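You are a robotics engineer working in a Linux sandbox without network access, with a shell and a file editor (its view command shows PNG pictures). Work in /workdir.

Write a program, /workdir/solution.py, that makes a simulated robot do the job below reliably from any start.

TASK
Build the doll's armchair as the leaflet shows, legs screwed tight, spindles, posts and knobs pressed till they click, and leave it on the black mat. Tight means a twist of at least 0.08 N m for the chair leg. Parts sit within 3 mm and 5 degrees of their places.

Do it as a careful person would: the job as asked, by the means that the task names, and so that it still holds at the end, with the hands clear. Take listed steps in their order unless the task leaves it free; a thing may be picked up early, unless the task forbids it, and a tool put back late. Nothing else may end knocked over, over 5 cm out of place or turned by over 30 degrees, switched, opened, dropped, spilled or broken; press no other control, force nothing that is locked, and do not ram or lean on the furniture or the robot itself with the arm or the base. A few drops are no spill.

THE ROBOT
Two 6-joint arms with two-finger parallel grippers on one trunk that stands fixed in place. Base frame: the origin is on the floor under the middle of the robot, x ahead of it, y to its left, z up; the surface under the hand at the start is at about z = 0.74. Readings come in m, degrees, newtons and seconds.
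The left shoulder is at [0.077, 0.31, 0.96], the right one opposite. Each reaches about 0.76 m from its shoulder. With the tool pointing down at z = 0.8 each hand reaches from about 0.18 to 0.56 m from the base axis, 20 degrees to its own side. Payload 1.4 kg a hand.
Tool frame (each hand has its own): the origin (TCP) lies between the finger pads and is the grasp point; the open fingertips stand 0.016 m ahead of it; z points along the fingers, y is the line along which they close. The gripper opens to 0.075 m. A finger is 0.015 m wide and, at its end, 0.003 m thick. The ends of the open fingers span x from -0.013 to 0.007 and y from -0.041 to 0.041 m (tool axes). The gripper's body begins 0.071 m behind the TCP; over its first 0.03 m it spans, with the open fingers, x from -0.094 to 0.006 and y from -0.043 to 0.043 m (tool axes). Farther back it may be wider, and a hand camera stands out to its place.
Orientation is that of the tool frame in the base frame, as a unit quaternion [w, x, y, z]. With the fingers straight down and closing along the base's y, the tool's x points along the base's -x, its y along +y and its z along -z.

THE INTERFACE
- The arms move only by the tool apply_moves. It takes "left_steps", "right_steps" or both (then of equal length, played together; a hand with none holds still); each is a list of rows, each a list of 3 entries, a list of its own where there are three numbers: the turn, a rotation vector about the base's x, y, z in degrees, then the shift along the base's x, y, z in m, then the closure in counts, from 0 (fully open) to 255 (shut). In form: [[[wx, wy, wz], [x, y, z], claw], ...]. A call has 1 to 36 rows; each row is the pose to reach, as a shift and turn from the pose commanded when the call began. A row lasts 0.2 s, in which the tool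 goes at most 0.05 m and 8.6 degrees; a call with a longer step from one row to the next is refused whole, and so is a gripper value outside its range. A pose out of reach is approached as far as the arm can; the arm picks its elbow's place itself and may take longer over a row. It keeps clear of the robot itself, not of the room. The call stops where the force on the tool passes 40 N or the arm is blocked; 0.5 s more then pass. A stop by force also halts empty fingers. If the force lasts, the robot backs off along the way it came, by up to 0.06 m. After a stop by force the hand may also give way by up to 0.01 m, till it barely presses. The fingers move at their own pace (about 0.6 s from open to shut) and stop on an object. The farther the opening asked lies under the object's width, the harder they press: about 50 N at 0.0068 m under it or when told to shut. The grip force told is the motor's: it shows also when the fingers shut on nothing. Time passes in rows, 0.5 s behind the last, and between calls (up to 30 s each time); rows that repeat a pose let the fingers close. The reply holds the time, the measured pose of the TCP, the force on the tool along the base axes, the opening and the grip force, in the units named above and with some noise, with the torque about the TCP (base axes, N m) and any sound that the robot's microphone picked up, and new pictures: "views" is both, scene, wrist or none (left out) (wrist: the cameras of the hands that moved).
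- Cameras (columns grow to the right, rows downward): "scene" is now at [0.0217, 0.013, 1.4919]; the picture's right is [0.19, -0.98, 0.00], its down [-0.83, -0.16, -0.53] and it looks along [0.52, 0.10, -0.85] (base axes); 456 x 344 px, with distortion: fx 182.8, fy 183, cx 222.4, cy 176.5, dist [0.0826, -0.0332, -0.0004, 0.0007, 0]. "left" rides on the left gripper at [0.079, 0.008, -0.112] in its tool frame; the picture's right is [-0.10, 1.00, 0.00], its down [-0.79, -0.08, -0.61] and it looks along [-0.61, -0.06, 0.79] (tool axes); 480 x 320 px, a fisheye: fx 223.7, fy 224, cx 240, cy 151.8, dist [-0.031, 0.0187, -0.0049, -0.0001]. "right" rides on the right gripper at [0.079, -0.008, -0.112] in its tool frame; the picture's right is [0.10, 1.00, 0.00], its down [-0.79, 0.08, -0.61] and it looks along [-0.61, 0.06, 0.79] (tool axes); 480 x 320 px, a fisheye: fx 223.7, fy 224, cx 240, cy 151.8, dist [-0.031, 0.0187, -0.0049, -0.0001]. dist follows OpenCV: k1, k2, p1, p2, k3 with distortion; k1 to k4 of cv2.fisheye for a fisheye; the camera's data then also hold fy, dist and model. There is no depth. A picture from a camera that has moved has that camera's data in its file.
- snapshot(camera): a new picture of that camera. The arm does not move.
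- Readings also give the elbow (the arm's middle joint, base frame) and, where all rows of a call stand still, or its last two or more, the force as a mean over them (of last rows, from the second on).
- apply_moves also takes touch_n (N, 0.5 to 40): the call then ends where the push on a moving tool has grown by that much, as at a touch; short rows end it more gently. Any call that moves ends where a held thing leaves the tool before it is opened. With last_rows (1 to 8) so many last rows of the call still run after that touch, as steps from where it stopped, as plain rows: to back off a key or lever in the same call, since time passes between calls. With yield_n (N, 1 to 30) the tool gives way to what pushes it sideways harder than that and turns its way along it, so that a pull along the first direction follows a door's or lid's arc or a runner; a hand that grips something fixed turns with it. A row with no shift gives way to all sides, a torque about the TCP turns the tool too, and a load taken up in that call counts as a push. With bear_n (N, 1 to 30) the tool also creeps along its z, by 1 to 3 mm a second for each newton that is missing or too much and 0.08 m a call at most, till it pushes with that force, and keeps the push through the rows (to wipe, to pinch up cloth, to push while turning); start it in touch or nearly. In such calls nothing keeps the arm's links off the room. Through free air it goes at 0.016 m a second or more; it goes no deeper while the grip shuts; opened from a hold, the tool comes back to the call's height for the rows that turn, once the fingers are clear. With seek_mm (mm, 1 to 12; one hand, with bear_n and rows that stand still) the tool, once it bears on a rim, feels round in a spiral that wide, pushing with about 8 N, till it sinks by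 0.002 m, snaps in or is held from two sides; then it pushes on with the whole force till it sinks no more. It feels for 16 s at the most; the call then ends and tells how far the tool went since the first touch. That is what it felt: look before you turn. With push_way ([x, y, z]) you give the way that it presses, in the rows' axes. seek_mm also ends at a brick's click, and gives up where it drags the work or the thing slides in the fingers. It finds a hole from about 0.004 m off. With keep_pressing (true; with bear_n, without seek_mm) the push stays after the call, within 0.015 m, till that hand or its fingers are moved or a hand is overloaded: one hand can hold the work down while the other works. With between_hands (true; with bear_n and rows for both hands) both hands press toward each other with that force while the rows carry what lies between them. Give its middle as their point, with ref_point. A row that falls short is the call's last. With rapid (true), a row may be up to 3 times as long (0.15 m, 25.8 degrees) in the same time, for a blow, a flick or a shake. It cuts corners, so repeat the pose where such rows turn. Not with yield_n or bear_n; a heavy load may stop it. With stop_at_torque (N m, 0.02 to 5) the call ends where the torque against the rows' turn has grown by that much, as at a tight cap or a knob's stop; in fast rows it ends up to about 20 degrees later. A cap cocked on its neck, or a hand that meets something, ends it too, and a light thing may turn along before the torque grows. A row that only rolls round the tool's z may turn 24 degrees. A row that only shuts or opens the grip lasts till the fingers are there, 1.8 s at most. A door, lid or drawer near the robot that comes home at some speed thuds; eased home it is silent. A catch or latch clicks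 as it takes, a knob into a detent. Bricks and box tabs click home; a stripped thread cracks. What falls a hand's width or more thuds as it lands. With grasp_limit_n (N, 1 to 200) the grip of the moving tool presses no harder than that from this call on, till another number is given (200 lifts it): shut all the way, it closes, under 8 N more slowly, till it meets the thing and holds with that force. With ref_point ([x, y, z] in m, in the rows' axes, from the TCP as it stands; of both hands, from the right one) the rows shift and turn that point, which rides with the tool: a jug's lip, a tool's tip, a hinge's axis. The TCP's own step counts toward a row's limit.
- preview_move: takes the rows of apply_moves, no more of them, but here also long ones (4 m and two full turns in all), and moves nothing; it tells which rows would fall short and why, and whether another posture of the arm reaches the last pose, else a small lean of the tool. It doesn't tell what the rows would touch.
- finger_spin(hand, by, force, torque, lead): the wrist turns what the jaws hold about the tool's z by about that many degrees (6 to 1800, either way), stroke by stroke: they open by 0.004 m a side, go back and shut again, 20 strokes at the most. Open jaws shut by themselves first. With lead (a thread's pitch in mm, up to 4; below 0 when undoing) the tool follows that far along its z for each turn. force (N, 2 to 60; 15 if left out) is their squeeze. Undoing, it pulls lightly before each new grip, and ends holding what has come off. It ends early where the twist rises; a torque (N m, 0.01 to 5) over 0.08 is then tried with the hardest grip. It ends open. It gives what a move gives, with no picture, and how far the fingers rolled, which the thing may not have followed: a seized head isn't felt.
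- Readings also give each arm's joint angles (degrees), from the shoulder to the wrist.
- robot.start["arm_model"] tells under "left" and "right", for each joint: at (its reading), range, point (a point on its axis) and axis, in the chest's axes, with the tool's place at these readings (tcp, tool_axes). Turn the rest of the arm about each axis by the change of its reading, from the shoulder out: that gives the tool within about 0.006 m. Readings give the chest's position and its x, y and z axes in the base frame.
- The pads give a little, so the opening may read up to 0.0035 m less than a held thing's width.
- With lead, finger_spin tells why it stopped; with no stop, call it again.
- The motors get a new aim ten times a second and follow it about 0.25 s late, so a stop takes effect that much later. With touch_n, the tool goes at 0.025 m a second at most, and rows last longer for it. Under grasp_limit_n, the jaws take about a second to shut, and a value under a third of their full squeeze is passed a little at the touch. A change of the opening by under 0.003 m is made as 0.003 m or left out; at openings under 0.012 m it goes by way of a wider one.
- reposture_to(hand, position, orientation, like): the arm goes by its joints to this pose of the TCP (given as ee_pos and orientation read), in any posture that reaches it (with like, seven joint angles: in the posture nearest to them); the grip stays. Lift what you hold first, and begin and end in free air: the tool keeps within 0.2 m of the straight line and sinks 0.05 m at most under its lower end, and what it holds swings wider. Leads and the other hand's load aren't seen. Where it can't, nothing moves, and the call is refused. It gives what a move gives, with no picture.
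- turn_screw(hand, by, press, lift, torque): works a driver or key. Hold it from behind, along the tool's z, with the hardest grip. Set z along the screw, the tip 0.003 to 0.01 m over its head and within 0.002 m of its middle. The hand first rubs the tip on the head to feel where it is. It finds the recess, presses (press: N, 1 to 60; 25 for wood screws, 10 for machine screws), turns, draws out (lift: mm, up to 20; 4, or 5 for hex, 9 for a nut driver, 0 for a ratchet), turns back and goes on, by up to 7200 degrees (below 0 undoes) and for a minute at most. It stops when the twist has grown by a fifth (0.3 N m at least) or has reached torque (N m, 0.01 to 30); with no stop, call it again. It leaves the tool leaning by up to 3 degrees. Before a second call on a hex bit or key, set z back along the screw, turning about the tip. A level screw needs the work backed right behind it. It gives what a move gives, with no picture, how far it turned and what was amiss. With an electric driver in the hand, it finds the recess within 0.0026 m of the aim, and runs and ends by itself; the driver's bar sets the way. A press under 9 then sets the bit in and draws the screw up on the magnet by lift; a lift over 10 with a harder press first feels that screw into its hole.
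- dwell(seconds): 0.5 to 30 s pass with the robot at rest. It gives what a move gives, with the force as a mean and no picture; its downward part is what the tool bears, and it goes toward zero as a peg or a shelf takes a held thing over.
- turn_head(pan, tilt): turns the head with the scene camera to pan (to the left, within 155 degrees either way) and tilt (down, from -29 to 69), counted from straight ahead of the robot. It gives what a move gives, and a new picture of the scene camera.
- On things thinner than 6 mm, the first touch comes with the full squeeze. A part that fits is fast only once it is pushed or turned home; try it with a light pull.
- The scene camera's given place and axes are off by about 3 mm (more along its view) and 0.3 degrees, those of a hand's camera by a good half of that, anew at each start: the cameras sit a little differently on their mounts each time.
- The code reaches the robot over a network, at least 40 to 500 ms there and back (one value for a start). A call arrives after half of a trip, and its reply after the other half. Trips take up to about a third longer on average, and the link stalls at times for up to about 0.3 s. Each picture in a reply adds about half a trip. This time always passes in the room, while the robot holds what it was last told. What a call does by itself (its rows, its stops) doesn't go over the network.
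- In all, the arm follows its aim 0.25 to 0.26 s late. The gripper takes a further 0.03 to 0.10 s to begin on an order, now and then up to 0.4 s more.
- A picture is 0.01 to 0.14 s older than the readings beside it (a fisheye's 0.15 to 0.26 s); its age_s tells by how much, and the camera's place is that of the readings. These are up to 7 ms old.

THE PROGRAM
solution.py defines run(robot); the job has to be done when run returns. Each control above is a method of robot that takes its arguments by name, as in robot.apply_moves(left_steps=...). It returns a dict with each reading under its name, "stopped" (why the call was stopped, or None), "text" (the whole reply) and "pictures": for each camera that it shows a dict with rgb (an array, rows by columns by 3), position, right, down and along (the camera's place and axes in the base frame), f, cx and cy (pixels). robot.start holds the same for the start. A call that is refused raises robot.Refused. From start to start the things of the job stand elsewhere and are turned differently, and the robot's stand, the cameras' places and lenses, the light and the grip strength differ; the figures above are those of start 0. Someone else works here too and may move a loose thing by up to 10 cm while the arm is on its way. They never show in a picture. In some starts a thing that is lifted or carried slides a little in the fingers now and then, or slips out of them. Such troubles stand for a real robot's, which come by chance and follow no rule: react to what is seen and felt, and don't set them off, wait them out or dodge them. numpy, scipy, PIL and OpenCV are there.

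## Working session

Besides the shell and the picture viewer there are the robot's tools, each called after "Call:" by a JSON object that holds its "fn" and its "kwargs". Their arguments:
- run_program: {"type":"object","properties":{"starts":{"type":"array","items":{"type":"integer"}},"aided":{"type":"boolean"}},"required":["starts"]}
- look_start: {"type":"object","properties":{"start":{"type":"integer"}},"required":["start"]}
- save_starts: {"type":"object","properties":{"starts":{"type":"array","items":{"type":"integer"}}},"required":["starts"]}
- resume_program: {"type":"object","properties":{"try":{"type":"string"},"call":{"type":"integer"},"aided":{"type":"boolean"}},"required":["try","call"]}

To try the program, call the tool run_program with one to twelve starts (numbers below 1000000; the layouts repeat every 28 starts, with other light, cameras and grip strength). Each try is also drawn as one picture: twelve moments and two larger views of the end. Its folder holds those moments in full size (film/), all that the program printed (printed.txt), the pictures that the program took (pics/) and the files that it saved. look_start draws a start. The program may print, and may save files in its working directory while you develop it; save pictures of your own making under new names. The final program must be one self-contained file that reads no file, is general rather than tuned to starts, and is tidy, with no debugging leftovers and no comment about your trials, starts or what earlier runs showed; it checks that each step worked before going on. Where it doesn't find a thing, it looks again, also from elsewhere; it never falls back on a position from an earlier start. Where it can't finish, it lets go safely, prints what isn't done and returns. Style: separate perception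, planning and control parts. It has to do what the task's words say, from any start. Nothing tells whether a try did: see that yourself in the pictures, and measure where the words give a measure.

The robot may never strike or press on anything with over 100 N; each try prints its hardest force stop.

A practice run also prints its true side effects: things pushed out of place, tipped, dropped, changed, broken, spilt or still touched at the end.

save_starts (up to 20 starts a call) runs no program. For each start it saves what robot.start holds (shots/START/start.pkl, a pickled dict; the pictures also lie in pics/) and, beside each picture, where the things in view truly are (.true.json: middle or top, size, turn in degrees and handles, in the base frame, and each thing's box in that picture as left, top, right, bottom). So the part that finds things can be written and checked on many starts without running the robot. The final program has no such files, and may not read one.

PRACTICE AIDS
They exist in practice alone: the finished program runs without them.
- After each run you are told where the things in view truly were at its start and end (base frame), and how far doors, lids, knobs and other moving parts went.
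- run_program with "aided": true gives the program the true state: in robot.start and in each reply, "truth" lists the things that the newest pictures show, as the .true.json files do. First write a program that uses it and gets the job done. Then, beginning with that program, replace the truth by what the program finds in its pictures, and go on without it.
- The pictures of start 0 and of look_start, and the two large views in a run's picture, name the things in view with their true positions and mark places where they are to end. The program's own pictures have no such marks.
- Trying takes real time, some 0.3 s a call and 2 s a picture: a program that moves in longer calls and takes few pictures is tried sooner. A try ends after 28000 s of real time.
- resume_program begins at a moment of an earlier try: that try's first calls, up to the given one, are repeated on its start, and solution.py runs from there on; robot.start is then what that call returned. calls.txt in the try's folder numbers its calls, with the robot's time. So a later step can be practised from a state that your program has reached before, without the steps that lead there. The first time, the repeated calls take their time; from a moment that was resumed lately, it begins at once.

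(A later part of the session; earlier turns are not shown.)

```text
[971 2261s w3294] look 0.88/439 0.87/742 | l  r[0.03 0.05 0.15] t[-0.8  0.4 -0.5] | r  r[-0.03  0.09 -0.01] t[ 0.1 -0.1 -0.1] | knob 0.86 r[0.34 1.24 0.  ] t[-0.  -0.1  2.8] | seat 0.86 r[ 0.05  0.02 -0.  ] t[-0.1  0.5 -0.1]
Trouble: the knob is not home
[971 2261s w3295] ## TROUBLE the knob is not home verify < insert < mount < persist
[978 2276s w3305] look 0.93/164 | r  r[ 0.06  0.05 -0.15] t[ 0.1 -0.1 -0.9] | knob 0.73 r[-0.16 -0.16  0.  ] t[0. 0. 0.]
[979 2279s w3306] right [0.3004 0.0079 1.0548] q [ 57.  -2.  97.  43. -18.  28.] lag [-0.7  0.8  0.9 -2.4  0.8 -1.8] F [-1.  2.  3.] M [-0.03  0.   -0.08] w 36.8 miss [-4.4  1.8 -3.5] [0.  0.7 0.2]
[980 2279s w3307] look 0.92/165 | r  r[-0.18  0.01 -0.01] t[ 0.   0.4 -0.3] | knob 0.70 r[-0.39 -0.18  0.  ] t[ 0.  -0.1  0. ]
[981 2282s w3309] right [0.3199 0.017  1.0363] q [ 55.   2.  98.  37. -18.  26.] lag [-0.5  1.   1.  -2.2  0.7 -1.5] F [-0.2  0.5  1.9] M [-0.04  0.01 -0.07] w 36.8 miss [-2.9  1.2 -1.8] [0.1 0.4 0.3]
[984 2286s w3311]   settle False [0.4 0.2 0.8]
[985 2287s w3313] ##  took right  knob held [0.329 0.019 1.035] x27 z[-0.   -0.02  1.  ] lean 46 w 17.6
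[986 2289s w3317] right [0.3225 0.0167 1.0386] q [ 56.   2.  98.  37. -19.  25.] lag [ 0.1  1.4  1.4 -1.7  0.  -1.5] F [-0.9 -3.3  2. ] M [-0.01  0.08  0.03] w 17.6 miss [-0.7  0.3  3.6] [ 0.6 -0.3 -0. ]
[986 2289s w3317]   rel knob pins [[-0.3, 0.7, 2.6]] tilt [ 0.4 -0.6 -0. ] F [-0.9 -3.3  2. ] click False
[987 2291s w3321] ##   push 4.0 knob pins [[-0.2, 0.7, 1.4]] tilt [ 0.1 -0.5 -0. ] F [-0.9 -0.1  8.2] click False 
[988 2293s w3325] ##   push 8.0 knob pins [[-0.8, 1.2, 0.4]] tilt [-0.  -0.4  0.1] F [ 0.8  0.2 11.6] click False 
[989 2296s w3332] ##   push 12.0 knob pins [[-1.4, 0.4, -1.3]] tilt [-0.3 -0.2  0.2] F [-2.3 -1.6 13.3] click False 
[990 2299s w3339] apply_moves heard: snap
[990 2299s w3339] ##   push 16.0 knob pins [[-2.1, -0.4, -5.1]] tilt [-0.7  0.3  0.2] F [-1.1 -1.4 17.1] click True 
[991 2301s w3344] ##   push None knob pins [[0.7, 0.2, -0.6]] tilt [-0.3 -0.7 -0.1] F [-3.3 -4.3  0.4] click True 
[993 2306s w3349] right [ 0.2874 -0.0029  1.0701] q [ 59.  -4.  96.  47. -21.  28.] lag [ 0.3 -0.5 -0.1 -1.  -0.5 -0.7] F [ 0.7 -0.3 -0.3] M [ 0.   -0.02  0.06] w 29.6 miss [-1.7 -1.6 -0.7] [-0.   0.5  0.1]
[993 2306s w3349] CHECKPOINT ## mounted knob
[997 2314s w3355] look 0.85/576 | seat 0.78 r[-0.04 -0.02  0.01] t[ 0.1 -0.3  0. ]
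[999 2317s w3357] ## undone []
[999 2317s w3357] ## END cpu 186

start 37: the program ran to its end; ended at 2246 s after 891 calls; force stops 0; side effects: none; picture: runs/017_start37/film.png
truly, at the start (base frame, m): black mat top [0.43, 0.038, 0.742], turned -90.0 degrees; chair seat middle [0.446, 0.036, 0.757], turned 82.0 degrees; chair arm middle [0.483, 0.317, 0.747], turned -6.0 degrees; chair arm middle [0.455, 0.454, 0.747], turned -95.0 degrees; crest rail middle [0.305, -0.203, 0.753], turned -130.0 degrees; chair leg middle [0.54, 0.377, 0.796], turned 90.0 degrees; chair leg middle [0.54, 0.321, 0.796], turned 90.0 degrees; chair leg middle [0.54, 0.265, 0.796], turned 90.0 degrees; chair leg middle [0.54, 0.209, 0.796], turned 90.0 degrees; dark back spindle middle [0.43, -0.152, 0.826], turned -90.0 degrees; dark back spindle middle [0.43, -0.197, 0.826], turned -90.0 degrees; dark back spindle middle [0.43, -0.243, 0.826], turned -90.0 degrees; tall back post middle [0.54, -0.246, 0.84], turned -90.0 degrees; tall back post middle [0.54, -0.295, 0.84], turned -90.0 degrees; short arm post middle [0.54, -0.15, 0.789], turned -90.0 degrees; short arm post middle [0.54, -0.198, 0.789], turned -90.0 degrees
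truly, at the end (base frame, m): chair seat middle [0.434, 0.04, 0.846], turned -135.0 degrees; chair arm middle [0.483, 0.081, 0.922], turned -135.0 degrees; chair arm middle [0.392, -0.008, 0.922], turned -135.0 degrees; crest rail middle [0.471, 0.002, 1.007], turned -135.0 degrees; chair leg middle [0.35, 0.034, 0.792], turned -137.0 degrees; chair leg middle [0.441, 0.124, 0.792], turned -180.0 degrees; chair leg middle [0.43, -0.047, 0.792], turned -63.0 degrees; chair leg middle [0.521, 0.042, 0.792], turned -60.0 degrees; dark back spindle middle [0.492, 0.023, 0.926], turned -60.0 degrees; dark back spindle middle [0.471, 0.002, 0.926], turned -46.0 degrees; dark back spindle middle [0.45, -0.019, 0.926], turned -46.0 degrees; tall back post middle [0.517, 0.047, 0.94], turned -31.0 degrees; tall back post middle [0.425, -0.043, 0.94], turned -46.0 degrees; short arm post middle [0.455, 0.109, 0.889], turned -46.0 degrees; short arm post middle [0.364, 0.02, 0.889], turned -60.0 degrees; acorn knob middle [0.517, 0.047, 1.034], turned -160.0 degrees
ck False
[873 2197s w3152] right [ 0.4229 -0.0454  1.0451] q [ 31.  -4. 115.   6.  13.  -6.] lag [ 0.1  1.4  1.  -1.3  0.3 -0.9] F [-0.5 -1.2  2.6] M [0.   0.02 0.01] w 17.8 miss [2.1 1.1 6.3] [ 0.6 -0.7 -0. ]
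[873 2197s w3152]   rel knob pins [[2.5, -0.8, 11.5]] tilt [-0.1 -0.9 -0. ] F [-0.5 -1.2  2.6] click False
[873 2197s w3152] ##   landed 12.0 knob pins [[2.5, -0.8, 11.5]] tilt [-0.1 -0.9 -0. ] F [-0.5 -1.2  2.6] click False
[875 2206s w3172] right [ 0.4189 -0.049   1.0377] q [ 31.  -4. 115.   8.  12.  -6.] lag [-0.2 -0.3  0.5 -2.7  0.5 -0.5] F [3.5 1.3 3.3] M [-0.09  0.06  0.06] w 17.8 miss [-1.9 -2.5 -3.1] [-0.6  1.  -0.3]
[875 2206s w3172]   rel knob pins [[-3.4, -0.3, 3.7]] tilt [ 0.3  1.1 -0.3] F [3.5 1.3 3.3] click False
[875 2206s w3172] ##   scrubbed knob pins [[-3.4, -0.3, 3.7]] tilt [ 0.3  1.1 -0.3] F [3.5 1.3 3.3] click False
[875 2206s w3172] ##  engaged 12.0 knob pins [[-3.4, -0.3, 3.7]] tilt [ 0.3  1.1 -0.3] F [3.5 1.3 3.3] click False
[876 2209s w3177] right [ 0.4209 -0.0475  1.0381] q [ 31.  -4. 116.   6.  12.  -6.] lag [ 0.4  1.4  0.9 -2.1  1.2 -0.8] F [ 0.1 -2.5  3. ] M [-0.05  0.11 -0.02] w 17.8 miss [ 0.1 -0.9  5.3] [ 0.1 -0.3 -0.1]
[876 2209s w3177]   rel knob pins [[-0.5, -0.7, 4.3]] tilt [-0.1 -0.3 -0.1] F [ 0.1 -2.5  3. ] click False
[877 2211s w3181] ##   push 4.0 knob pins [[-0.9, -0.3, 2.7]] tilt [-0.2 -0.2 -0. ] F [-0.7 -2.4  6.6] click False 
[878 2213s w3186] ##   push 8.0 knob pins [[-1.9, -0.1, 0.2]] tilt [-0.2  0.1  0. ] F [-2.7 -1.5 10.4] click False 
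[879 2217s w3195] ##   push 12.0 knob pins [[-2.3, -0.6, -1.3]] tilt [-0.3  0.4 -0. ] F [-1.6 -2.9 12.7] click False 
[880 2220s w3203] apply_moves heard: snap | stopped in row 12 (right hand): the arm was blocked; the commanded pose is now the measured one
[880 2220s w3203] ##   push 16.0 knob pins [[-0.6, -1.0, 1.0]] tilt [-0.6 -0.6 -0. ] F [-1.5 -2.1  2.9] click True stopped in row 12 (right hand): the arm was blocked; the commanded pose is now the measured one
[881 2223s w3206] ##   push None knob pins [[-0.6, -1.0, 1.2]] tilt [-0.6 -0.6 -0. ] F [-1.6 -1.3  1.3] click True 
[883 2228s w3211] right [ 0.3826 -0.082   1.0461] q [ 29. -14. 121.  14.  14.  -8.] lag [-0.5 -0.7 -0.2 -0.9  1.2 -0.6] F [1.7 2.1 0.2] M [ 0.   -0.04 -0.05] w 29.8 miss [ -3.6  -1.4 -10.1] [-1.2  1.7  0.1]
[883 2228s w3211] CHECKPOINT ## mounted knob
[889 2242s w3224] look 0.81/877 | seat 0.73 r[ 0.01 -0.01 -1.54] t[ 3.5 -0.6  0.1]
[891 2246s w3225] ## undone []
[891 2246s w3225] ## END cpu 179

start 38: the program ran to its end; ended at 1779 s after 846 calls; force stops 0; side effects: none; picture: runs/017_start38/film.png
truly, at the start (base frame, m): black mat top [0.38, 0.038, 0.742], turned -90.0 degrees; chair seat middle [0.401, 0.059, 0.757], turned 92.0 degrees; chair arm middle [0.372, 0.291, 0.747], turned -99.0 degrees; chair arm middle [0.359, 0.43, 0.747], turned -141.0 degrees; crest rail middle [0.237, -0.154, 0.753], turned 93.0 degrees; chair leg middle [0.49, 0.377, 0.796], turned 90.0 degrees; chair leg middle [0.49, 0.321, 0.796], turned 90.0 degrees; chair leg middle [0.49, 0.265, 0.796], turned 90.0 degrees; chair leg middle [0.49, 0.209, 0.796], turned 90.0 degrees; dark back spindle middle [0.38, -0.152, 0.826], turned -90.0 degrees; dark back spindle middle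 [0.38, -0.197, 0.826], turned -90.0 degrees; dark back spindle middle [0.38, -0.243, 0.826], turned -90.0 degrees; tall back post middle [0.49, -0.246, 0.84], turned -90.0 degrees; tall back post middle [0.49, -0.295, 0.84], turned -90.0 degrees; short arm post middle [0.49, -0.15, 0.789], turned -90.0 degrees; short arm post middle [0.49, -0.198, 0.789], turned -90.0 degrees
truly, at the end (base frame, m): chair seat middle [0.381, 0.027, 0.846], turned -166.0 degrees; chair arm middle [0.444, 0.038, 0.922], turned -166.0 degrees; chair arm middle [0.321, 0.006, 0.922], turned -166.0 degrees; crest rail middle [0.395, -0.025, 1.007], turned 14.0 degrees; chair leg middle [0.306, 0.064, 0.792], turned -152.0 degrees; chair leg middle [0.334, -0.046, 0.792], turned 150.0 degrees; chair leg middle [0.458, -0.015, 0.792], turned 180.0 degrees; dark back spindle middle [0.424, -0.017, 0.926], turned -60.0 degrees; dark back spindle middle [0.395, -0.025, 0.926], turned -60.0 degrees; dark back spindle middle [0.366, -0.032, 0.926], turned -76.0 degrees; tall back post middle [0.457, -0.009, 0.94], turned -15.0 degrees; tall back post middle [0.333, -0.041, 0.94], turned -76.0 degrees; short arm post middle [0.435, 0.076, 0.889], turned -61.0 degrees; short arm post middle [0.311, 0.045, 0.889], turned -76.0 degrees; acorn knob middle [0.333, -0.041, 1.034], turned -90.0 degrees; acorn knob middle [0.457, -0.009, 1.034], turned 135.0 degrees
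ook 0.79/431 0.74/243 | l  r[ 0.12 -0.07 -0.05] t[-0.  -0.2  0.1] | r  r[ 0.1  -0.19 -0.11] t[-1.8 -0.1 -0.8] | knob 0.70 r[-1.3  -0.02 -0.51] t[ 1.3 -0.3 -0.3] | seat 0.77 r[0.   0.04 0.17] t[-0.9  0.9 -0.1]
[828 1734s w2731]   settle False knob pins [[-0.9, 2.6, 12.8]] tilt [ 0.6  0.2 -0.1] F [-0.7 -2.  -0.4] click False
[829 1736s w2736] right [ 0.3157 -0.0421  1.0435] q [ 59. -19. 136.  -8. -39.  15.] lag [ 0.1  1.4  0.9 -0.9  0.7 -0.9] F [-1.   1.3  4. ] M [-0.08  0.08 -0.05] w 17.8 miss [-0.4  3.7  6.9] [ 1.9 -0.7  0.1]
[829 1736s w2736]   rel knob pins [[0.9, 4.0, 12.1]] tilt [ 1.7 -1.2  0.1] F [-1.   1.3  4. ] click False
[829 1736s w2736] ##   landed 12.0 knob pins [[0.9, 4.0, 12.1]] tilt [ 1.7 -1.2  0.1] F [-1.   1.3  4. ] click False
[831 1746s w2763] right [ 0.312  -0.0463  1.0351] q [ 59. -19. 137.  -6. -40.  16.] lag [ 0.6  0.3  0.2 -2.7 -0.   0. ] F [2.2 1.2 1.3] M [ 0.01 -0.02  0.03] w 17.8 miss [-4.1 -0.5 -3.5] [-0.1  0.5 -0.1]
[831 1746s w2763]   rel knob pins [[-4.2, 0.6, 3.4]] tilt [ 0.1  0.5 -0.1] F [2.2 1.2 1.3] click False
[831 1746s w2763] ##   scrubbed knob pins [[-4.2, 0.6, 3.4]] tilt [ 0.1  0.5 -0.1] F [2.2 1.2 1.3] click False
[831 1746s w2763] ##  engaged 12.0 knob pins [[-4.2, 0.6, 3.4]] tilt [ 0.1  0.5 -0.1] F [2.2 1.2 1.3] click False
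[832 1748s w2769] right [ 0.3139 -0.0457  1.0346] q [ 59. -19. 138.  -9. -39.  15.] lag [ 0.1  1.9  0.5 -2.   0.8 -0.7] F [-1.4  0.1  2.6] M [-0.08  0.05 -0.03] w 17.8 miss [-2.1  0.1  4. ] [ 0.9 -0.3  0. ]
[832 1748s w2769]   rel knob pins [[-1.9, 0.8, 3.0]] tilt [ 0.8 -0.5  0. ] F [-1.4  0.1  2.6] click False
[833 1750s w2773] ##   push 4.0 knob pins [[-1.9, 0.5, 2.0]] tilt [ 0.5 -0.5  0.1] F [-1.3 -1.6  4.9] click False 
[834 1752s w2779] ##   push 8.0 knob pins [[-2.1, 0.3, 0.6]] tilt [ 0.3 -0.4  0.1] F [-2.4 -0.9  9.6] click False 
[835 1755s w2786] apply_moves heard: snap
[835 1755s w2786] ##   push 12.0 knob pins [[-2.4, -0.3, -3.3]] tilt [-0.3  0.   0.2] F [-0.2  0.  14.2] click True 
[836 1756s w2790] ##   push None knob pins [[-2.1, 0.4, 0.2]] tilt [ 0.6 -0.5  0.1] F [-1.8 -2.1 -0.5] click True 
[838 1762s w2795] right [ 0.2603 -0.0599  1.0464] q [ 69. -29. 139.   4. -48.  22.] lag [ 0.7  0.6  0.6 -1.3 -0.8 -0.3] F [ 1.7  1.2 -0.4] M [ 0.04 -0.03  0.08] w 29.6 miss [-4.7 -0.4  1. ] [1.1 0.6 0.4]
[838 1762s w2795] CHECKPOINT ## mounted knob
[844 1777s w2806] look 0.81/642 | seat 0.72 r[-0.04  0.04 -1.28] t[ 2.2 -1.1  0.1]
[846 1779s w2807] ## undone []
[846 1779s w2807] ## END cpu 203

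start 46: the program ran to its end; ended at 2178 s after 953 calls; force stops 0; side effects: none; picture: runs/017_start46/film.png
truly, at the start (base frame, m): black mat top [0.38, 0.038, 0.742], turned -90.0 degrees; chair seat middle [0.395, 0.029, 0.757], turned 91.0 degrees; chair arm middle [0.258, 0.201, 0.747], turned 131.0 degrees; chair arm middle [0.341, 0.389, 0.747], turned -167.0 degrees; crest rail middle [0.222, -0.047, 0.753], turned 102.0 degrees; chair leg middle [0.49, 0.377, 0.796], turned 90.0 degrees; chair leg middle [0.49, 0.321, 0.796], turned 90.0 degrees; chair leg middle [0.49, 0.265, 0.796], turned 90.0 degrees; chair leg middle [0.49, 0.209, 0.796], turned 90.0 degrees; dark back spindle middle [0.38, -0.152, 0.826], turned -90.0 degrees; dark back spindle middle [0.38, -0.197, 0.826], turned -90.0 degrees; dark back spindle middle [0.38, -0.243, 0.826], turned -90.0 degrees; tall back post middle [0.49, -0.246, 0.84], turned -90.0 degrees; tall back post middle [0.49, -0.295, 0.84], turned -90.0 degrees; short arm post middle [0.49, -0.15, 0.789], turned -90.0 degrees; short arm post middle [0.49, -0.198, 0.789], turned -90.0 degrees
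truly, at the end (base frame, m): chair seat middle [0.372, 0.038, 0.846], turned -163.0 degrees; chair arm middle [0.435, 0.053, 0.922], turned -163.0 degrees; chair arm middle [0.313, 0.015, 0.922], turned -163.0 degrees; crest rail middle [0.388, -0.012, 1.007], turned 17.0 degrees; chair leg middle [0.295, 0.072, 0.792], turned -163.0 degrees; chair leg middle [0.329, -0.037, 0.792], turned 152.0 degrees; chair leg middle [0.451, 0.001, 0.792], turned -58.0 degrees; dark back spindle middle [0.417, -0.003, 0.926], turned -57.0 degrees; dark back spindle middle [0.388, -0.012, 0.926], turned -73.0 degrees; dark back spindle middle [0.359, -0.021, 0.926], turned -87.0 degrees; tall back post middle [0.449, 0.007, 0.94], turned -28.0 degrees; tall back post middle [0.327, -0.031, 0.94], turned -73.0 degrees; short arm post middle [0.423, 0.091, 0.889], turned -58.0 degrees; short arm post middle [0.301, 0.053, 0.889], turned -73.0 degrees; acorn knob middle [0.449, 0.007, 1.034], turned -46.0 degrees; acorn knob middle [0.327, -0.031, 1.034], turned 148.0 degrees
6.2] [ 1.4  0.7 -0.4]
[926 2127s w3385] look 0.91/462 0.84/773 | l  r[-0.03  0.1   0.28] t[-0.5  0.5  0. ] | r  r[-0.03 -0.06  0.03] t[ 0.3 -0.2  0.3] | knob 0.71 r[0.77 0.45 0.  ] t[0.3 0.1 2.7] | seat 0.86 r[-0.02 -0.27 -0.02] t[0.1 0.  0.2]
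Trouble: the knob is not home
[926 2127s w3386] ## TROUBLE the knob is not home verify < insert < mount < persist
[933 2142s w3398] look 0.93/187 | r  r[ 0.18 -0.01 -0.22] t[-0.1  0.3 -0.7] | knob 0.70 r[-0.28 -0.    0.  ] t[ 0.  -0.1  0. ]
[934 2144s w3400] right [ 0.2999 -0.0371  1.0525] q [ 52.  -6. 102.  47. -22.  28.] lag [-0.1  0.2 -0.5  0.5  0.1 -0.9] F [-0.6  0.2  1.3] M [-0.04  0.02 -0.07] w 37.0 miss [ 0.2  1.8 -5.6] [0.1 0.6 0.1]
[935 2144s w3401] look 0.92/189 | r  r[-0.17  0.06  0.07] t[-0.1  0.2  0.1] | knob 0.68 r[-0.   -0.16  0.  ] t[-0.  0. -0.]
[936 2147s w3404] right [ 0.319  -0.0303  1.034 ] q [ 51.  -3. 103.  42. -21.  27.] lag [-0.3  0.2 -0.2  0.4  0.2 -1.2] F [-3.5 -1.   1.3] M [-0.06  0.05 -0.07] w 37.0 miss [-0.2  2.2 -3.9] [ 0.3  0.4 -0. ]
[938 2149s w3406]   settle True [-0.5 -0.6 -0.6]
[939 2151s w3408] ##  took right  knob held [ 0.326 -0.031  1.035] x17 z[-0.01 -0.01  1.  ] lean 46 w 17.9
[940 2152s w3411] right [ 0.3184 -0.0326  1.0377] q [ 51.  -4. 103.  42. -22.  26.] lag [ 0.5  1.  -1.3  1.3 -1.  -0.4] F [-1.  -0.6  0.1] M [0.01 0.04 0.04] w 17.9 miss [ 0.1 -0.2  3.3] [ 0.5 -0.5  0.1]
[940 2152s w3411]   rel knob pins [[0.2, -0.1, 2.4]] tilt [ 0.3 -0.6  0.1] F [-1.  -0.6  0.1] click False
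[941 2154s w3416] ##   push 4.0 knob pins [[1.5, 0.2, 2.0]] tilt [ 0.  -0.4  0.1] F [0.4 1.8 7.4] click False 
[942 2156s w3420] ##   push 8.0 knob pins [[1.4, -0.4, 1.4]] tilt [-0.3 -0.1  0. ] F [-1.4 -0.9  9.4] click False 
[943 2159s w3426] ##   push 12.0 knob pins [[0.7, -1.2, 0.6]] tilt [-0.6  0.1 -0.1] F [ 0.1 -0.2 14.9] click False 
[944 2162s w3432] apply_moves heard: snap
[944 2162s w3432] ##   push 16.0 knob pins [[0.4, -2.2, -1.3]] tilt [-1.   0.3 -0.2] F [-1.3  0.2 17.3] click True 
[945 2164s w3436] ##   push None knob pins [[2.0, -0.7, 1.3]] tilt [-0.3 -0.4 -0.3] F [-2.4 -1.7  1.1] click True 
[947 2168s w3439] right [ 0.2858 -0.0429  1.0703] q [ 55.  -7.  99.  53. -24.  30.] lag [ 0.9 -0.9 -1.5  1.4 -1.6  0. ] F [ 2.4  0.5 -1.3] M [ 0.08 -0.02  0.07] w 29.9 miss [ 1.4  0.1 -2.2] [ 0.3  0.5 -0.2]
[947 2168s w3439] CHECKPOINT ## mounted knob
[951 2176s w3445] look 0.84/696 | seat 0.76 r[-0.07  0.02  0.53] t[-0.3  0.   0.1]
[953 2178s w3448] ## undone []
[953 2178s w3448] ## END cpu 316

start 47: the program ran to its end; ended at 2456 s after 994 calls; force stops 0; side effects: none; picture: runs/017_start47/film.png
truly, at the start (base frame, m): black mat top [0.33, 0.088, 0.742], turned -90.0 degrees; chair seat middle [0.334, 0.08, 0.757], turned 97.0 degrees; chair arm middle [0.307, 0.327, 0.747], turned 35.0 degrees; chair arm middle [0.427, 0.527, 0.747], turned -38.0 degrees; crest rail middle [0.599, -0.297, 0.753], turned 146.0 degrees; chair leg middle [0.44, 0.427, 0.796], turned 90.0 degrees; chair leg middle [0.44, 0.371, 0.796], turned 90.0 degrees; chair leg middle [0.44, 0.315, 0.796], turned 90.0 degrees; chair leg middle [0.44, 0.259, 0.796], turned 90.0 degrees; dark back spindle middle [0.33, -0.102, 0.826], turned -90.0 degrees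; dark back spindle middle [0.33, -0.147, 0.826], turned -90.0 degrees; dark back spindle middle [0.33, -0.193, 0.826], turned -90.0 degrees; tall back post middle [0.44, -0.196, 0.84], turned -90.0 degrees; tall back post middle [0.44, -0.245, 0.84], turned -90.0 degrees; short arm post middle [0.44, -0.1, 0.789], turned -90.0 degrees; short arm post middle [0.44, -0.148, 0.789], turned -90.0 degrees
truly, at the end (base frame, m): chair seat middle [0.342, 0.066, 0.846], turned -165.0 degrees; chair arm middle [0.406, 0.078, 0.922], turned -165.0 degrees; chair arm middle [0.282, 0.045, 0.922], turned -165.0 degrees; crest rail middle [0.356, 0.014, 1.007], turned -165.0 degrees; chair leg middle [0.266, 0.102, 0.792], turned -150.0 degrees; chair leg middle [0.296, -0.008, 0.792], turned 151.0 degrees; dark back spindle middle [0.385, 0.022, 0.926], turned -120.0 degrees; dark back spindle middle [0.356, 0.014, 0.926], turned -75.0 degrees; dark back spindle middle [0.327, 0.007, 0.926], turned -105.0 degrees; tall back post middle [0.418, 0.031, 0.94], turned -14.0 degrees; tall back post middle [0.294, -0.002, 0.94], turned -89.0 degrees; short arm post middle [0.395, 0.116, 0.889], turned -121.0 degrees; short arm post middle [0.272, 0.083, 0.889], turned -75.0 degrees; acorn knob middle [0.294, -0.002, 1.034], turned 112.0 degrees; acorn knob middle [0.418, 0.031, 1.034], turned -51.0 degrees; red finial middle [0.27, 0.695, 0.751], turned -90.0 degrees
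 0.65 r[-0.15 -0.36 -0.27] t[ 0.1 -0.1  0.1] | seat 0.79 r[-0.08  0.04 -0.04] t[-0.3 -0.2  0.1]
[976 2404s w3518]   settle True knob pins [[-0.2, -0.3, 15.0]] tilt [ 0.6  0.  -0.4] F [-0.6 -3.2 -1.7] click False
[977 2406s w3525] right [ 0.2845 -0.003   1.0415] q [ 73. -11. 130.  -3. -59.  24.] lag [ 0.2  1.3  1.3 -1.4  0.8 -2.3] F [-0.9 -1.3  4.5] M [-0.05  0.03  0.06] w 17.7 miss [-0.6  2.8  6.5] [ 1.2 -0.4 -0.2]
[977 2406s w3525]   rel knob pins [[0.2, 2.9, 11.6]] tilt [ 1.  -0.7 -0.2] F [-0.9 -1.3  4.5] click False
[977 2406s w3525] ##   landed 12.0 knob pins [[0.2, 2.9, 11.6]] tilt [ 1.  -0.7 -0.2] F [-0.9 -1.3  4.5] click False
[979 2416s w3558] right [ 0.2836 -0.0051  1.032 ] q [ 73. -11. 131.  -1. -59.  25.] lag [ 0.4  0.3  0.6 -2.6 -1.  -1.5] F [1.2 0.7 2.2] M [-0.05 -0.01  0.07] w 17.7 miss [-1.5  0.6 -5. ] [-0.3  0.8  0.2]
[979 2416s w3558]   rel knob pins [[-1.4, 1.0, 1.8]] tilt [-0.1  0.9  0.2] F [1.2 0.7 2.2] click False
[979 2416s w3558] ##   scrubbed knob pins [[-1.4, 1.0, 1.8]] tilt [-0.1  0.9  0.2] F [1.2 0.7 2.2] click False
[979 2416s w3558] ##  engaged 12.0 knob pins [[-1.4, 1.0, 1.8]] tilt [-0.1  0.9  0.2] F [1.2 0.7 2.2] click False
[980 2419s w3566] right [ 0.2851 -0.0054  1.0325] q [ 73. -11. 132.  -5. -59.  24.] lag [-0.   1.3  0.9 -1.5 -0.1 -2.2] F [ 0.4 -3.1  0.9] M [0.09 0.02 0.09] w 17.7 miss [-0.1  0.4  3.5] [ 0.6 -0.3 -0.4]
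[980 2419s w3566]   rel knob pins [[0.1, 0.4, 2.5]] tilt [ 0.5 -0.4 -0.4] F [ 0.4 -3.1  0.9] click False
[981 2421s w3572] ##   push 4.0 knob pins [[0.2, 0.1, 1.7]] tilt [ 0.3 -0.6 -0.2] F [ 0.  -1.4  3.6] click False 
[982 2423s w3576] ##   push 8.0 knob pins [[0.1, -0.2, 1.1]] tilt [ 0.1 -0.5 -0.2] F [ 0.2 -1.7  8.1] click False 
[983 2426s w3584] ##   push 12.0 knob pins [[0.1, -0.5, -0.2]] tilt [-0.1 -0.4 -0.3] F [-1.3 -1.3 12.3] click False 
[984 2430s w3592] apply_moves heard: snap
[984 2430s w3592] ##   push 16.0 knob pins [[-0.3, -1.1, -4.1]] tilt [-0.8  0.1 -0.4] F [ 0.3 -0.2 14.8] click True 
[985 2432s w3597] ##   push None knob pins [[0.1, -1.2, -0.0]] tilt [-0.  -0.4 -0.7] F [-1.7  0.6  2.1] click True 
[987 2438s w3603] right [ 0.2343 -0.0173  1.0449] q [ 83. -16. 129.  13. -69.  37.] lag [ 0.3 -0.4  0.3 -1.7 -0.5 -2.5] F [ 1.9 -1.  -3.4] M [0.02 0.01 0.09] w 29.7 miss [-1.2  0.4  2.7] [ 1.2  0.5 -0.4]
[987 2438s w3603] CHECKPOINT ## mounted knob
[992 2453s w3616] look 0.82/708 | seat 0.76 r[-0.05 -0.04  0.77] t[-0.2 -1.3  0. ]
[994 2456s w3618] ## undone []
[994 2456s w3618] ## END cpu 282

start 51: the program ran to its end; ended at 2199 s after 1061 calls; force stops 0; side effects: none; picture: runs/017_start51/film.png
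truly, at the start (base frame, m): black mat top [0.43, 0.138, 0.742], turned -90.0 degrees; chair seat middle [0.44, 0.15, 0.757], turned 89.0 degrees; chair arm middle [0.415, 0.352, 0.747], turned 57.0 degrees; chair arm middle [0.274, 0.21, 0.748], turned 112.0 degrees; crest rail middle [0.346, -0.171, 0.753], turned 64.0 degrees; chair leg middle [0.54, 0.477, 0.796], turned 90.0 degrees; chair leg middle [0.54, 0.421, 0.796], turned 90.0 degrees; chair leg middle [0.54, 0.365, 0.796], turned 90.0 degrees; chair leg middle [0.54, 0.309, 0.796], turned 90.0 degrees; dark back spindle middle [0.43, -0.051, 0.826], turned -90.0 degrees; dark back spindle middle [0.43, -0.097, 0.826], turned -90.0 degrees; dark back spindle middle [0.43, -0.143, 0.826], turned -90.0 degrees; tall back post middle [0.54, -0.146, 0.84], turned -90.0 degrees; tall back post middle [0.54, -0.194, 0.84], turned -90.0 degrees; short arm post middle [0.54, -0.05, 0.789], turned -90.0 degrees; short arm post middle [0.54, -0.098, 0.789], turned -90.0 degrees
truly, at the end (base frame, m): chair seat middle [0.43, 0.136, 0.846], turned -138.0 degrees; chair arm middle [0.386, 0.089, 0.922], turned -138.0 degrees; chair arm middle [0.48, 0.175, 0.922], turned -138.0 degrees; crest rail middle [0.465, 0.096, 1.007], turned 42.0 degrees; chair leg middle [0.345, 0.134, 0.792], turned 147.0 degrees; chair leg middle [0.422, 0.049, 0.792], turned -79.0 degrees; dark back spindle middle [0.488, 0.116, 0.926], turned -48.0 degrees; dark back spindle middle [0.465, 0.096, 0.926], turned -18.0 degrees; dark back spindle middle [0.443, 0.076, 0.926], turned -79.0 degrees; tall back post middle [0.513, 0.139, 0.94], turned -93.0 degrees; tall back post middle [0.418, 0.053, 0.94], turned -62.0 degrees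; short arm post middle [0.454, 0.204, 0.889], turned -108.0 degrees; short arm post middle [0.359, 0.119, 0.889], turned -80.0 degrees; acorn knob middle [0.513, 0.139, 1.034], turned -152.0 degrees; acorn knob middle [0.418, 0.053, 1.034], turned -157.0 degrees; dark segment middle [0.445, -0.685, 0.75], turned -176.0 degrees
] | seat 0.77 r[-0.04 -0.06 -0.14] t[0.2 0.3 0. ]
Trouble: the knob is not home
[1035 2150s w3174] ## TROUBLE the knob is not home verify < insert < mount < persist
[1042 2164s w3184] look 0.89/107 | r  r[0.13 0.12 0.01] t[-1.1  0.3 -0.6] | knob 0.73 r[ 0.19 -0.33 -0.  ] t[ 0.  -0.1 -0.2]
[1043 2166s w3186] right [0.3902 0.0269 1.0525] q [ 47.   2. 105.  11.  -5.   5.] lag [-0.5  1.1 -1.7 -1.1  1.  -0.3] F [-1.8 -1.9 -2.6] M [-0.04  0.06 -0.08] w 36.5 miss [0.4 0.4 1. ] [ 0.  -0.  -0.2]
[1044 2166s w3187] look 0.92/105 | r  r[-0.1   0.04  0.03] t[-0.1  0.7 -0.5] | knob 0.82 r[-0.   -0.13  0.  ] t[ 0.1 -0.3 -0.1]
[1045 2169s w3188] right [0.4104 0.0419 1.0371] q [ 46.   7. 103.   8.  -4.   4.] lag [-0.3  1.2 -2.2 -0.4  0.8 -0.3] F [-2.7 -1.8 -0.2] M [-0.07  0.07 -0.05] w 36.5 miss [ 1.4 -0.7 -0. ] [ 0.2 -0.2 -0.1]
[1045 2169s w3188]   settle True [ 1.4 -0.7 -0. ]
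[1046 2170s w3190] ##  took right  knob held [0.415 0.047 1.036] x41 z[-0.01 -0.    1.  ] lean 61 w 17.6
[1047 2172s w3194] right [0.4104 0.0444 1.038 ] q [ 46.   8. 103.   7.  -5.   4.] lag [ 0.1  1.3 -0.5 -0.7  0.1 -0.5] F [1.3 0.4 3.6] M [-0.06  0.1   0.03] w 17.6 miss [1.3 0.3 3.9] [ 0.4 -0.5 -0.3]
[1047 2172s w3194]   rel knob pins [[1.3, -0.7, 3.0]] tilt [ 0.  -0.6 -0.3] F [1.3 0.4 3.6] click False
[1048 2174s w3200] ##   push 4.0 knob pins [[1.2, -1.4, 1.4]] tilt [-0.4 -0.6 -0.3] F [-1.7 -0.6  6. ] click False 
[1049 2175s w3204] ##   push 8.0 knob pins [[1.2, -0.7, -0.1]] tilt [-0.6 -0.4 -0.2] F [-0.5 -0.7 11.3] click False 
[1050 2178s w3211] ##   push 12.0 knob pins [[0.4, -0.8, -2.3]] tilt [-0.7 -0.  -0.1] F [-0.6 -0.5 14.8] click False 
[1051 2182s w3219] apply_moves heard: snap | stopped in row 12 (right hand): the arm was blocked; the commanded pose is now the measured one
[1051 2182s w3219] ##   push 16.0 knob pins [[3.1, -0.9, 1.0]] tilt [-0.5 -1.  -0.3] F [-0.5  0.3  2.8] click True stopped in row 12 (right hand): the arm was blocked; the commanded pose is now the measured one
[1052 2184s w3224] ##   push None knob pins [[3.3, -0.9, 1.2]] tilt [-0.5 -1.  -0.3] F [-0.3 -0.7  1.6] click True 
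[1054 2188s w3228] right [0.3709 0.0121 1.0497] q [ 48.  -3. 109.  12.  -6.   4.] lag [-0.2 -0.5 -1.  -0.9 -0.   0.6] F [1.4 0.7 0.9] M [-0.01 -0.07  0.06] w 29.6 miss [ -5.2  -3.6 -10.7] [-1.8  1.3  0.2]
[1054 2188s w3228] CHECKPOINT ## mounted knob
[1059 2197s w3235] look 0.79/752 | seat 0.68 r[-0.02  0.08  0.47] t[0.7 1.5 0.1]
[1061 2199s w3236] ## undone []
[1061 2199s w3237] ## END cpu 213

start 53: the program ran to its end; ended at 1404 s after 558 calls; force stops 0; side effects: none; picture: runs/017_start53/film.png
truly, at the start (base frame, m): black mat top [0.33, 0.138, 0.742], turned -90.0 degrees; chair seat middle [0.311, 0.143, 0.757], turned 83.0 degrees; chair arm middle [0.318, 0.426, 0.747], turned -56.0 degrees; chair arm middle [0.57, 0.482, 0.747], turned -21.0 degrees; crest rail middle [0.291, -0.262, 0.753], turned -22.0 degrees; chair leg middle [0.44, 0.477, 0.796], turned 90.0 degrees; chair leg middle [0.44, 0.421, 0.796], turned 90.0 degrees; chair leg middle [0.44, 0.365, 0.796], turned 90.0 degrees; chair leg middle [0.44, 0.309, 0.796], turned 90.0 degrees; dark back spindle middle [0.33, -0.051, 0.826], turned -90.0 degrees; dark back spindle middle [0.33, -0.097, 0.826], turned -90.0 degrees; dark back spindle middle [0.33, -0.143, 0.826], turned -90.0 degrees; tall back post middle [0.44, -0.146, 0.84], turned -90.0 degrees; tall back post middle [0.44, -0.194, 0.84], turned -90.0 degrees; short arm post middle [0.44, -0.05, 0.789], turned -90.0 degrees; short arm post middle [0.44, -0.098, 0.789], turned -90.0 degrees
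truly, at the end (base frame, m): black mat top [0.33, 0.138, 0.742], turned -90.0 degrees; chair seat middle [0.284, 0.169, 0.757], turned 23.0 degrees; chair arm middle [0.318, 0.426, 0.747], turned -56.0 degrees; chair arm middle [0.57, 0.482, 0.747], turned -21.0 degrees; crest rail middle [0.291, -0.262, 0.753], turned -22.0 degrees; chair leg middle [0.204, 0.194, 0.81], turned 53.0 degrees; chair leg middle [0.321, 0.244, 0.81], turned -68.0 degrees; chair leg middle [0.366, 0.139, 0.81], turned 83.0 degrees; chair leg middle [0.248, 0.089, 0.81], turned 53.0 degrees; dark back spindle middle [0.33, -0.051, 0.826], turned -90.0 degrees; dark back spindle middle [0.33, -0.097, 0.826], turned -90.0 degrees; dark back spindle middle [0.33, -0.143, 0.826], turned -90.0 degrees; tall back post middle [0.44, -0.146, 0.84], turned -90.0 degrees; tall back post middle [0.44, -0.194, 0.84], turned -90.0 degrees; short arm post middle [0.44, -0.05, 0.789], turned -90.0 degrees; short arm post middle [0.44, -0.098, 0.789], turned -90.0 degrees
26 1288s w1900] identify 0.27 knob loose [0.418 0.354 0.753] x90 z[0. 0. 1.]
[526 1288s w1900] ##  inspect [0.407 0.352 0.749] False knob
[528 1291s w1905] look 0.95/416 | l  r[0.   0.18 0.  ] t[ 0.2  0.1 -0.5]
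[528 1291s w1905] ##  inspect [0.407 0.306 0.749] False knob
[530 1294s w1909] look 0.96/299 | l  r[-0.34 -0.09  0.01] t[ 0.6 -0.6  0.3]
[532 1299s w1914] look 0.97/263 | l  r[ 0.02 -0.04 -0.11] t[ 0.2 -0.7  0.5]
[532 1299s w1914] ##  inspect [0.345 0.416 0.749] False knob
[534 1304s w1919] look 0.81/315 | l  r[ 0.02 -0.11  0.17] t[-0.6 -0.1  0.6]
[536 1309s w1925] look 0.96/321 | l  r[-0.05  0.11 -0.07] t[-0.3 -0.4 -0. ]
[536 1309s w1926] identify 0.31 knob loose [0.416 0.446 0.749] x149 z[-0.86  0.52  0.  ]
[536 1309s w1926] ##  inspect [0.408 0.443 0.749] False knob
[538 1313s w1930] look 0.85/308 | l  r[0.07 0.37 0.28] t[ 2.1  1.3 -0.6]
[538 1313s w1931] identify 0.18 knob loose [0.415 0.434 0.753] x135 z[0. 0. 1.]
[538 1313s w1931] ##  inspect [0.408 0.407 0.749] False knob
[540 1320s w1938] look 0.86/364 | l  r[-0.17  0.03  0.12] t[ 0.4  0.7 -0.9]
[542 1324s w1943] look 0.92/307 | l  r[-0.01  0.14 -0.08] t[ 0.   0.6 -0.5]
[542 1324s w1943] ##  inspect [0.318 0.444 0.749] False knob
[542 1324s w1943] ##  inspect [0.104 0.406 0.749] False knob
[544 1329s w1949] look 0.97/176 | l  r[-0.    0.01  0.01] t[ 0.3 -0.   0.1]
[544 1329s w1950] identify 0.74 knob loose [0.449 0.596 0.749] x32 z[0.85 0.52 0.  ]
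[544 1329s w1950] ##  inspect [0.449 0.594 0.749] True knob loose [0.449 0.596 0.749] x32 z[0.85 0.52 0.  ]
Trouble: no way to turn the chair over
[544 1329s w1976] ## TROUBLE no way to turn the chair over plan_laying < turn_upright < persist
Trouble: no way to turn the chair over
[546 1351s w2000] ## TROUBLE no way to turn the chair over plan_laying < turn_upright < persist
Trouble: no way to turn the chair over
[548 1360s w2014] ## TROUBLE no way to turn the chair over plan_laying < turn_upright < persist
Trouble: no way to turn the chair over
[550 1369s w2030] ## TROUBLE no way to turn the chair over plan_laying < turn_upright < persist
Trouble: no way to turn the chair over
[552 1378s w2045] ## TROUBLE no way to turn the chair over plan_laying < turn_upright < persist
Trouble: no way to turn the chair over
[554 1386s w2060] ## GIVING UP no way to turn the chair over
[558 1404s w2074] ## undone ['3 x spindle', '2 x tall post', '2 x short post', '2 x arm', '1 x crest', '2 x knob', 'standing the chair on the mat']
[558 1404s w2074] ## END cpu 171

start 29: the program ran to its end; ended at 1878 s after 872 calls; force stops 0; side effects: none; picture: runs/017_start29/film.png
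truly, at the start (base frame, m): black mat top [0.38, 0.138, 0.742], turned -90.0 degrees; chair seat middle [0.398, 0.124, 0.757], turned 91.0 degrees; chair arm middle [0.379, 0.354, 0.747], turned 14.0 degrees; chair arm middle [0.257, 0.428, 0.747], turned 20.0 degrees; crest rail middle [0.361, -0.236, 0.753], turned -166.0 degrees; chair leg middle [0.49, 0.477, 0.796], turned 90.0 degrees; chair leg middle [0.49, 0.421, 0.796], turned 90.0 degrees; chair leg middle [0.49, 0.365, 0.796], turned 90.0 degrees; chair leg middle [0.49, 0.309, 0.796], turned 90.0 degrees; dark back spindle middle [0.38, -0.051, 0.826], turned -90.0 degrees; dark back spindle middle [0.38, -0.097, 0.826], turned -90.0 degrees; dark back spindle middle [0.38, -0.143, 0.826], turned -90.0 degrees; tall back post middle [0.49, -0.146, 0.84], turned -90.0 degrees; tall back post middle [0.49, -0.194, 0.84], turned -90.0 degrees; short arm post middle [0.49, -0.05, 0.789], turned -90.0 degrees; short arm post middle [0.49, -0.098, 0.789], turned -90.0 degrees
truly, at the end (base frame, m): chair seat middle [0.368, 0.113, 0.846], turned -166.0 degrees; chair arm middle [0.431, 0.124, 0.922], turned -166.0 degrees; chair arm middle [0.307, 0.093, 0.922], turned -166.0 degrees; crest rail middle [0.381, 0.061, 1.007], turned -166.0 degrees; chair leg middle [0.292, 0.151, 0.792], turned -151.0 degrees; chair leg middle [0.32, 0.04, 0.792], turned 137.0 degrees; dark back spindle middle [0.41, 0.069, 0.926], turned -31.0 degrees; dark back spindle middle [0.381, 0.062, 0.926], turned -1.0 degrees; dark back spindle middle [0.352, 0.055, 0.926], turned -89.0 degrees; tall back post middle [0.443, 0.077, 0.94], turned -121.0 degrees; tall back post middle [0.319, 0.046, 0.94], turned -90.0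 degrees; short arm post middle [0.421, 0.163, 0.889], turned -77.0 degrees; short arm post middle [0.297, 0.132, 0.889], turned -61.0 degrees; acorn knob middle [0.443, 0.077, 1.034], turned 146.0 degrees; acorn knob middle [0.319, 0.046, 1.034], turned 159.0 degrees; dark segment middle [0.395, -0.685, 0.75], turned -176.0 degrees
  1.9 0.3]
[843 1823s w2779] look 0.88/522 0.86/494 | l  r[-0.1   0.11  0.22] t[ 0.1  0.5 -0.3] | r  r[-0.02  0.02  0.02] t[ 0.1  0.  -0. ] | knob 0.76 r[0.39 0.99 0.  ] t[ 0.3 -0.1  3. ] | seat 0.87 r[-0.02 -0.05  0.04] t[ 0.5 -0.3  0. ]
Trouble: the knob is not home
[843 1823s w2779] ## TROUBLE the knob is not home verify < insert < mount < persist
[850 1839s w2792] look 0.94/205 | r  r[ 0.19  0.2  -0.09] t[-0.2  0.3 -0.9] | knob 0.64 r[-0.26 -0.41  0.  ] t[-0.1  0.  -0.1]
[851 1842s w2794] right [0.2915 0.0264 1.0576] q [ 57.   3.  92.  47. -15.  21.] lag [-1.   1.1  1.  -2.7  1.1 -1.3] F [-0.8  1.   1.2] M [-0.05  0.02 -0.04] w 37.1 miss [-5.7 -1.2 -0.9] [-0.6  0.8 -0.4]
[852 1842s w2795] look 0.92/198 | r  r[-0.21 -0.03 -0.01] t[ 0.1  0.5 -0.1] | knob 0.56 r[-0.28 -0.19  0.  ] t[ 0.   0.1 -0. ]
[853 1844s w2797] right [0.3104 0.0352 1.0368] q [ 56.   6.  94.  41. -14.  20.] lag [-0.8  1.7  0.  -2.   1.  -1.2] F [-0.5  0.2  1.8] M [-0.03  0.   -0.07] w 37.1 miss [-4.7 -2.5 -1.5] [-0.2  0.5 -0.3]
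[856 1848s w2799]   settle False [-1.  -2.9  1.9]
[857 1849s w2801] ##  took right  knob held [0.321 0.041 1.036] x29 z[-0.01 -0.01  1.  ] lean 45 w 17.9
[858 1850s w2803] right [0.3107 0.0361 1.0395] q [ 56.   6.  93.  42. -15.  19.] lag [-0.1  1.7  0.7 -0.9  0.5 -0.8] F [-0.7 -1.   1.3] M [-0.04  0.03  0.  ] w 17.9 miss [-0.9  0.   3.7] [ 0.3 -0.6 -0.1]
[858 1850s w2803]   rel knob pins [[-0.5, 0.4, 2.8]] tilt [-0.1 -0.7 -0.1] F [-0.7 -1.   1.3] click False
[859 1852s w2808] ##   push 4.0 knob pins [[-0.8, -0.6, 1.9]] tilt [-0.5 -0.7 -0.2] F [-2.3 -2.5  4.4] click False 
[860 1854s w2812] ##   push 8.0 knob pins [[-0.9, -0.9, 1.1]] tilt [-0.7 -0.7 -0.3] F [-0.4 -0.9 10.1] click False 
[861 1857s w2818] ##   push 12.0 knob pins [[-1.7, -1.4, -0.5]] tilt [-1.  -0.6 -0.3] F [ 0.  -1.4 14. ] click False 
[862 1860s w2824] apply_moves heard: snap
[862 1860s w2824] ##   push 16.0 knob pins [[-2.1, -1.9, -1.9]] tilt [-1.1 -0.4 -0.4] F [-1.8 -1.8 16.5] click True 
[863 1862s w2829] ##   push None knob pins [[-0.1, -0.3, 0.1]] tilt [-0.4 -1.  -0.8] F [-0.9 -1.4  1.1] click True 
[865 1866s w2834] right [0.2742 0.016  1.0747] q [ 60.   1.  90.  52. -18.  23.] lag [-0.1 -0.1 -0.3 -1.2  0.2 -0.5] F [ 0.3 -0.9 -2.7] M [ 0.01 -0.04  0.08] w 29.8 miss [-3.1 -1.6  1.7] [-0.2  0.3 -0.4]
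[865 1866s w2834] CHECKPOINT ## mounted knob
[870 1876s w2841] look 0.84/580 | seat 0.78 r[-0.02 -0.06  0.22] t[-1.  -0.3 -0. ]
[872 1878s w2843] ## undone []
[872 1878s w2843] ## END cpu 125

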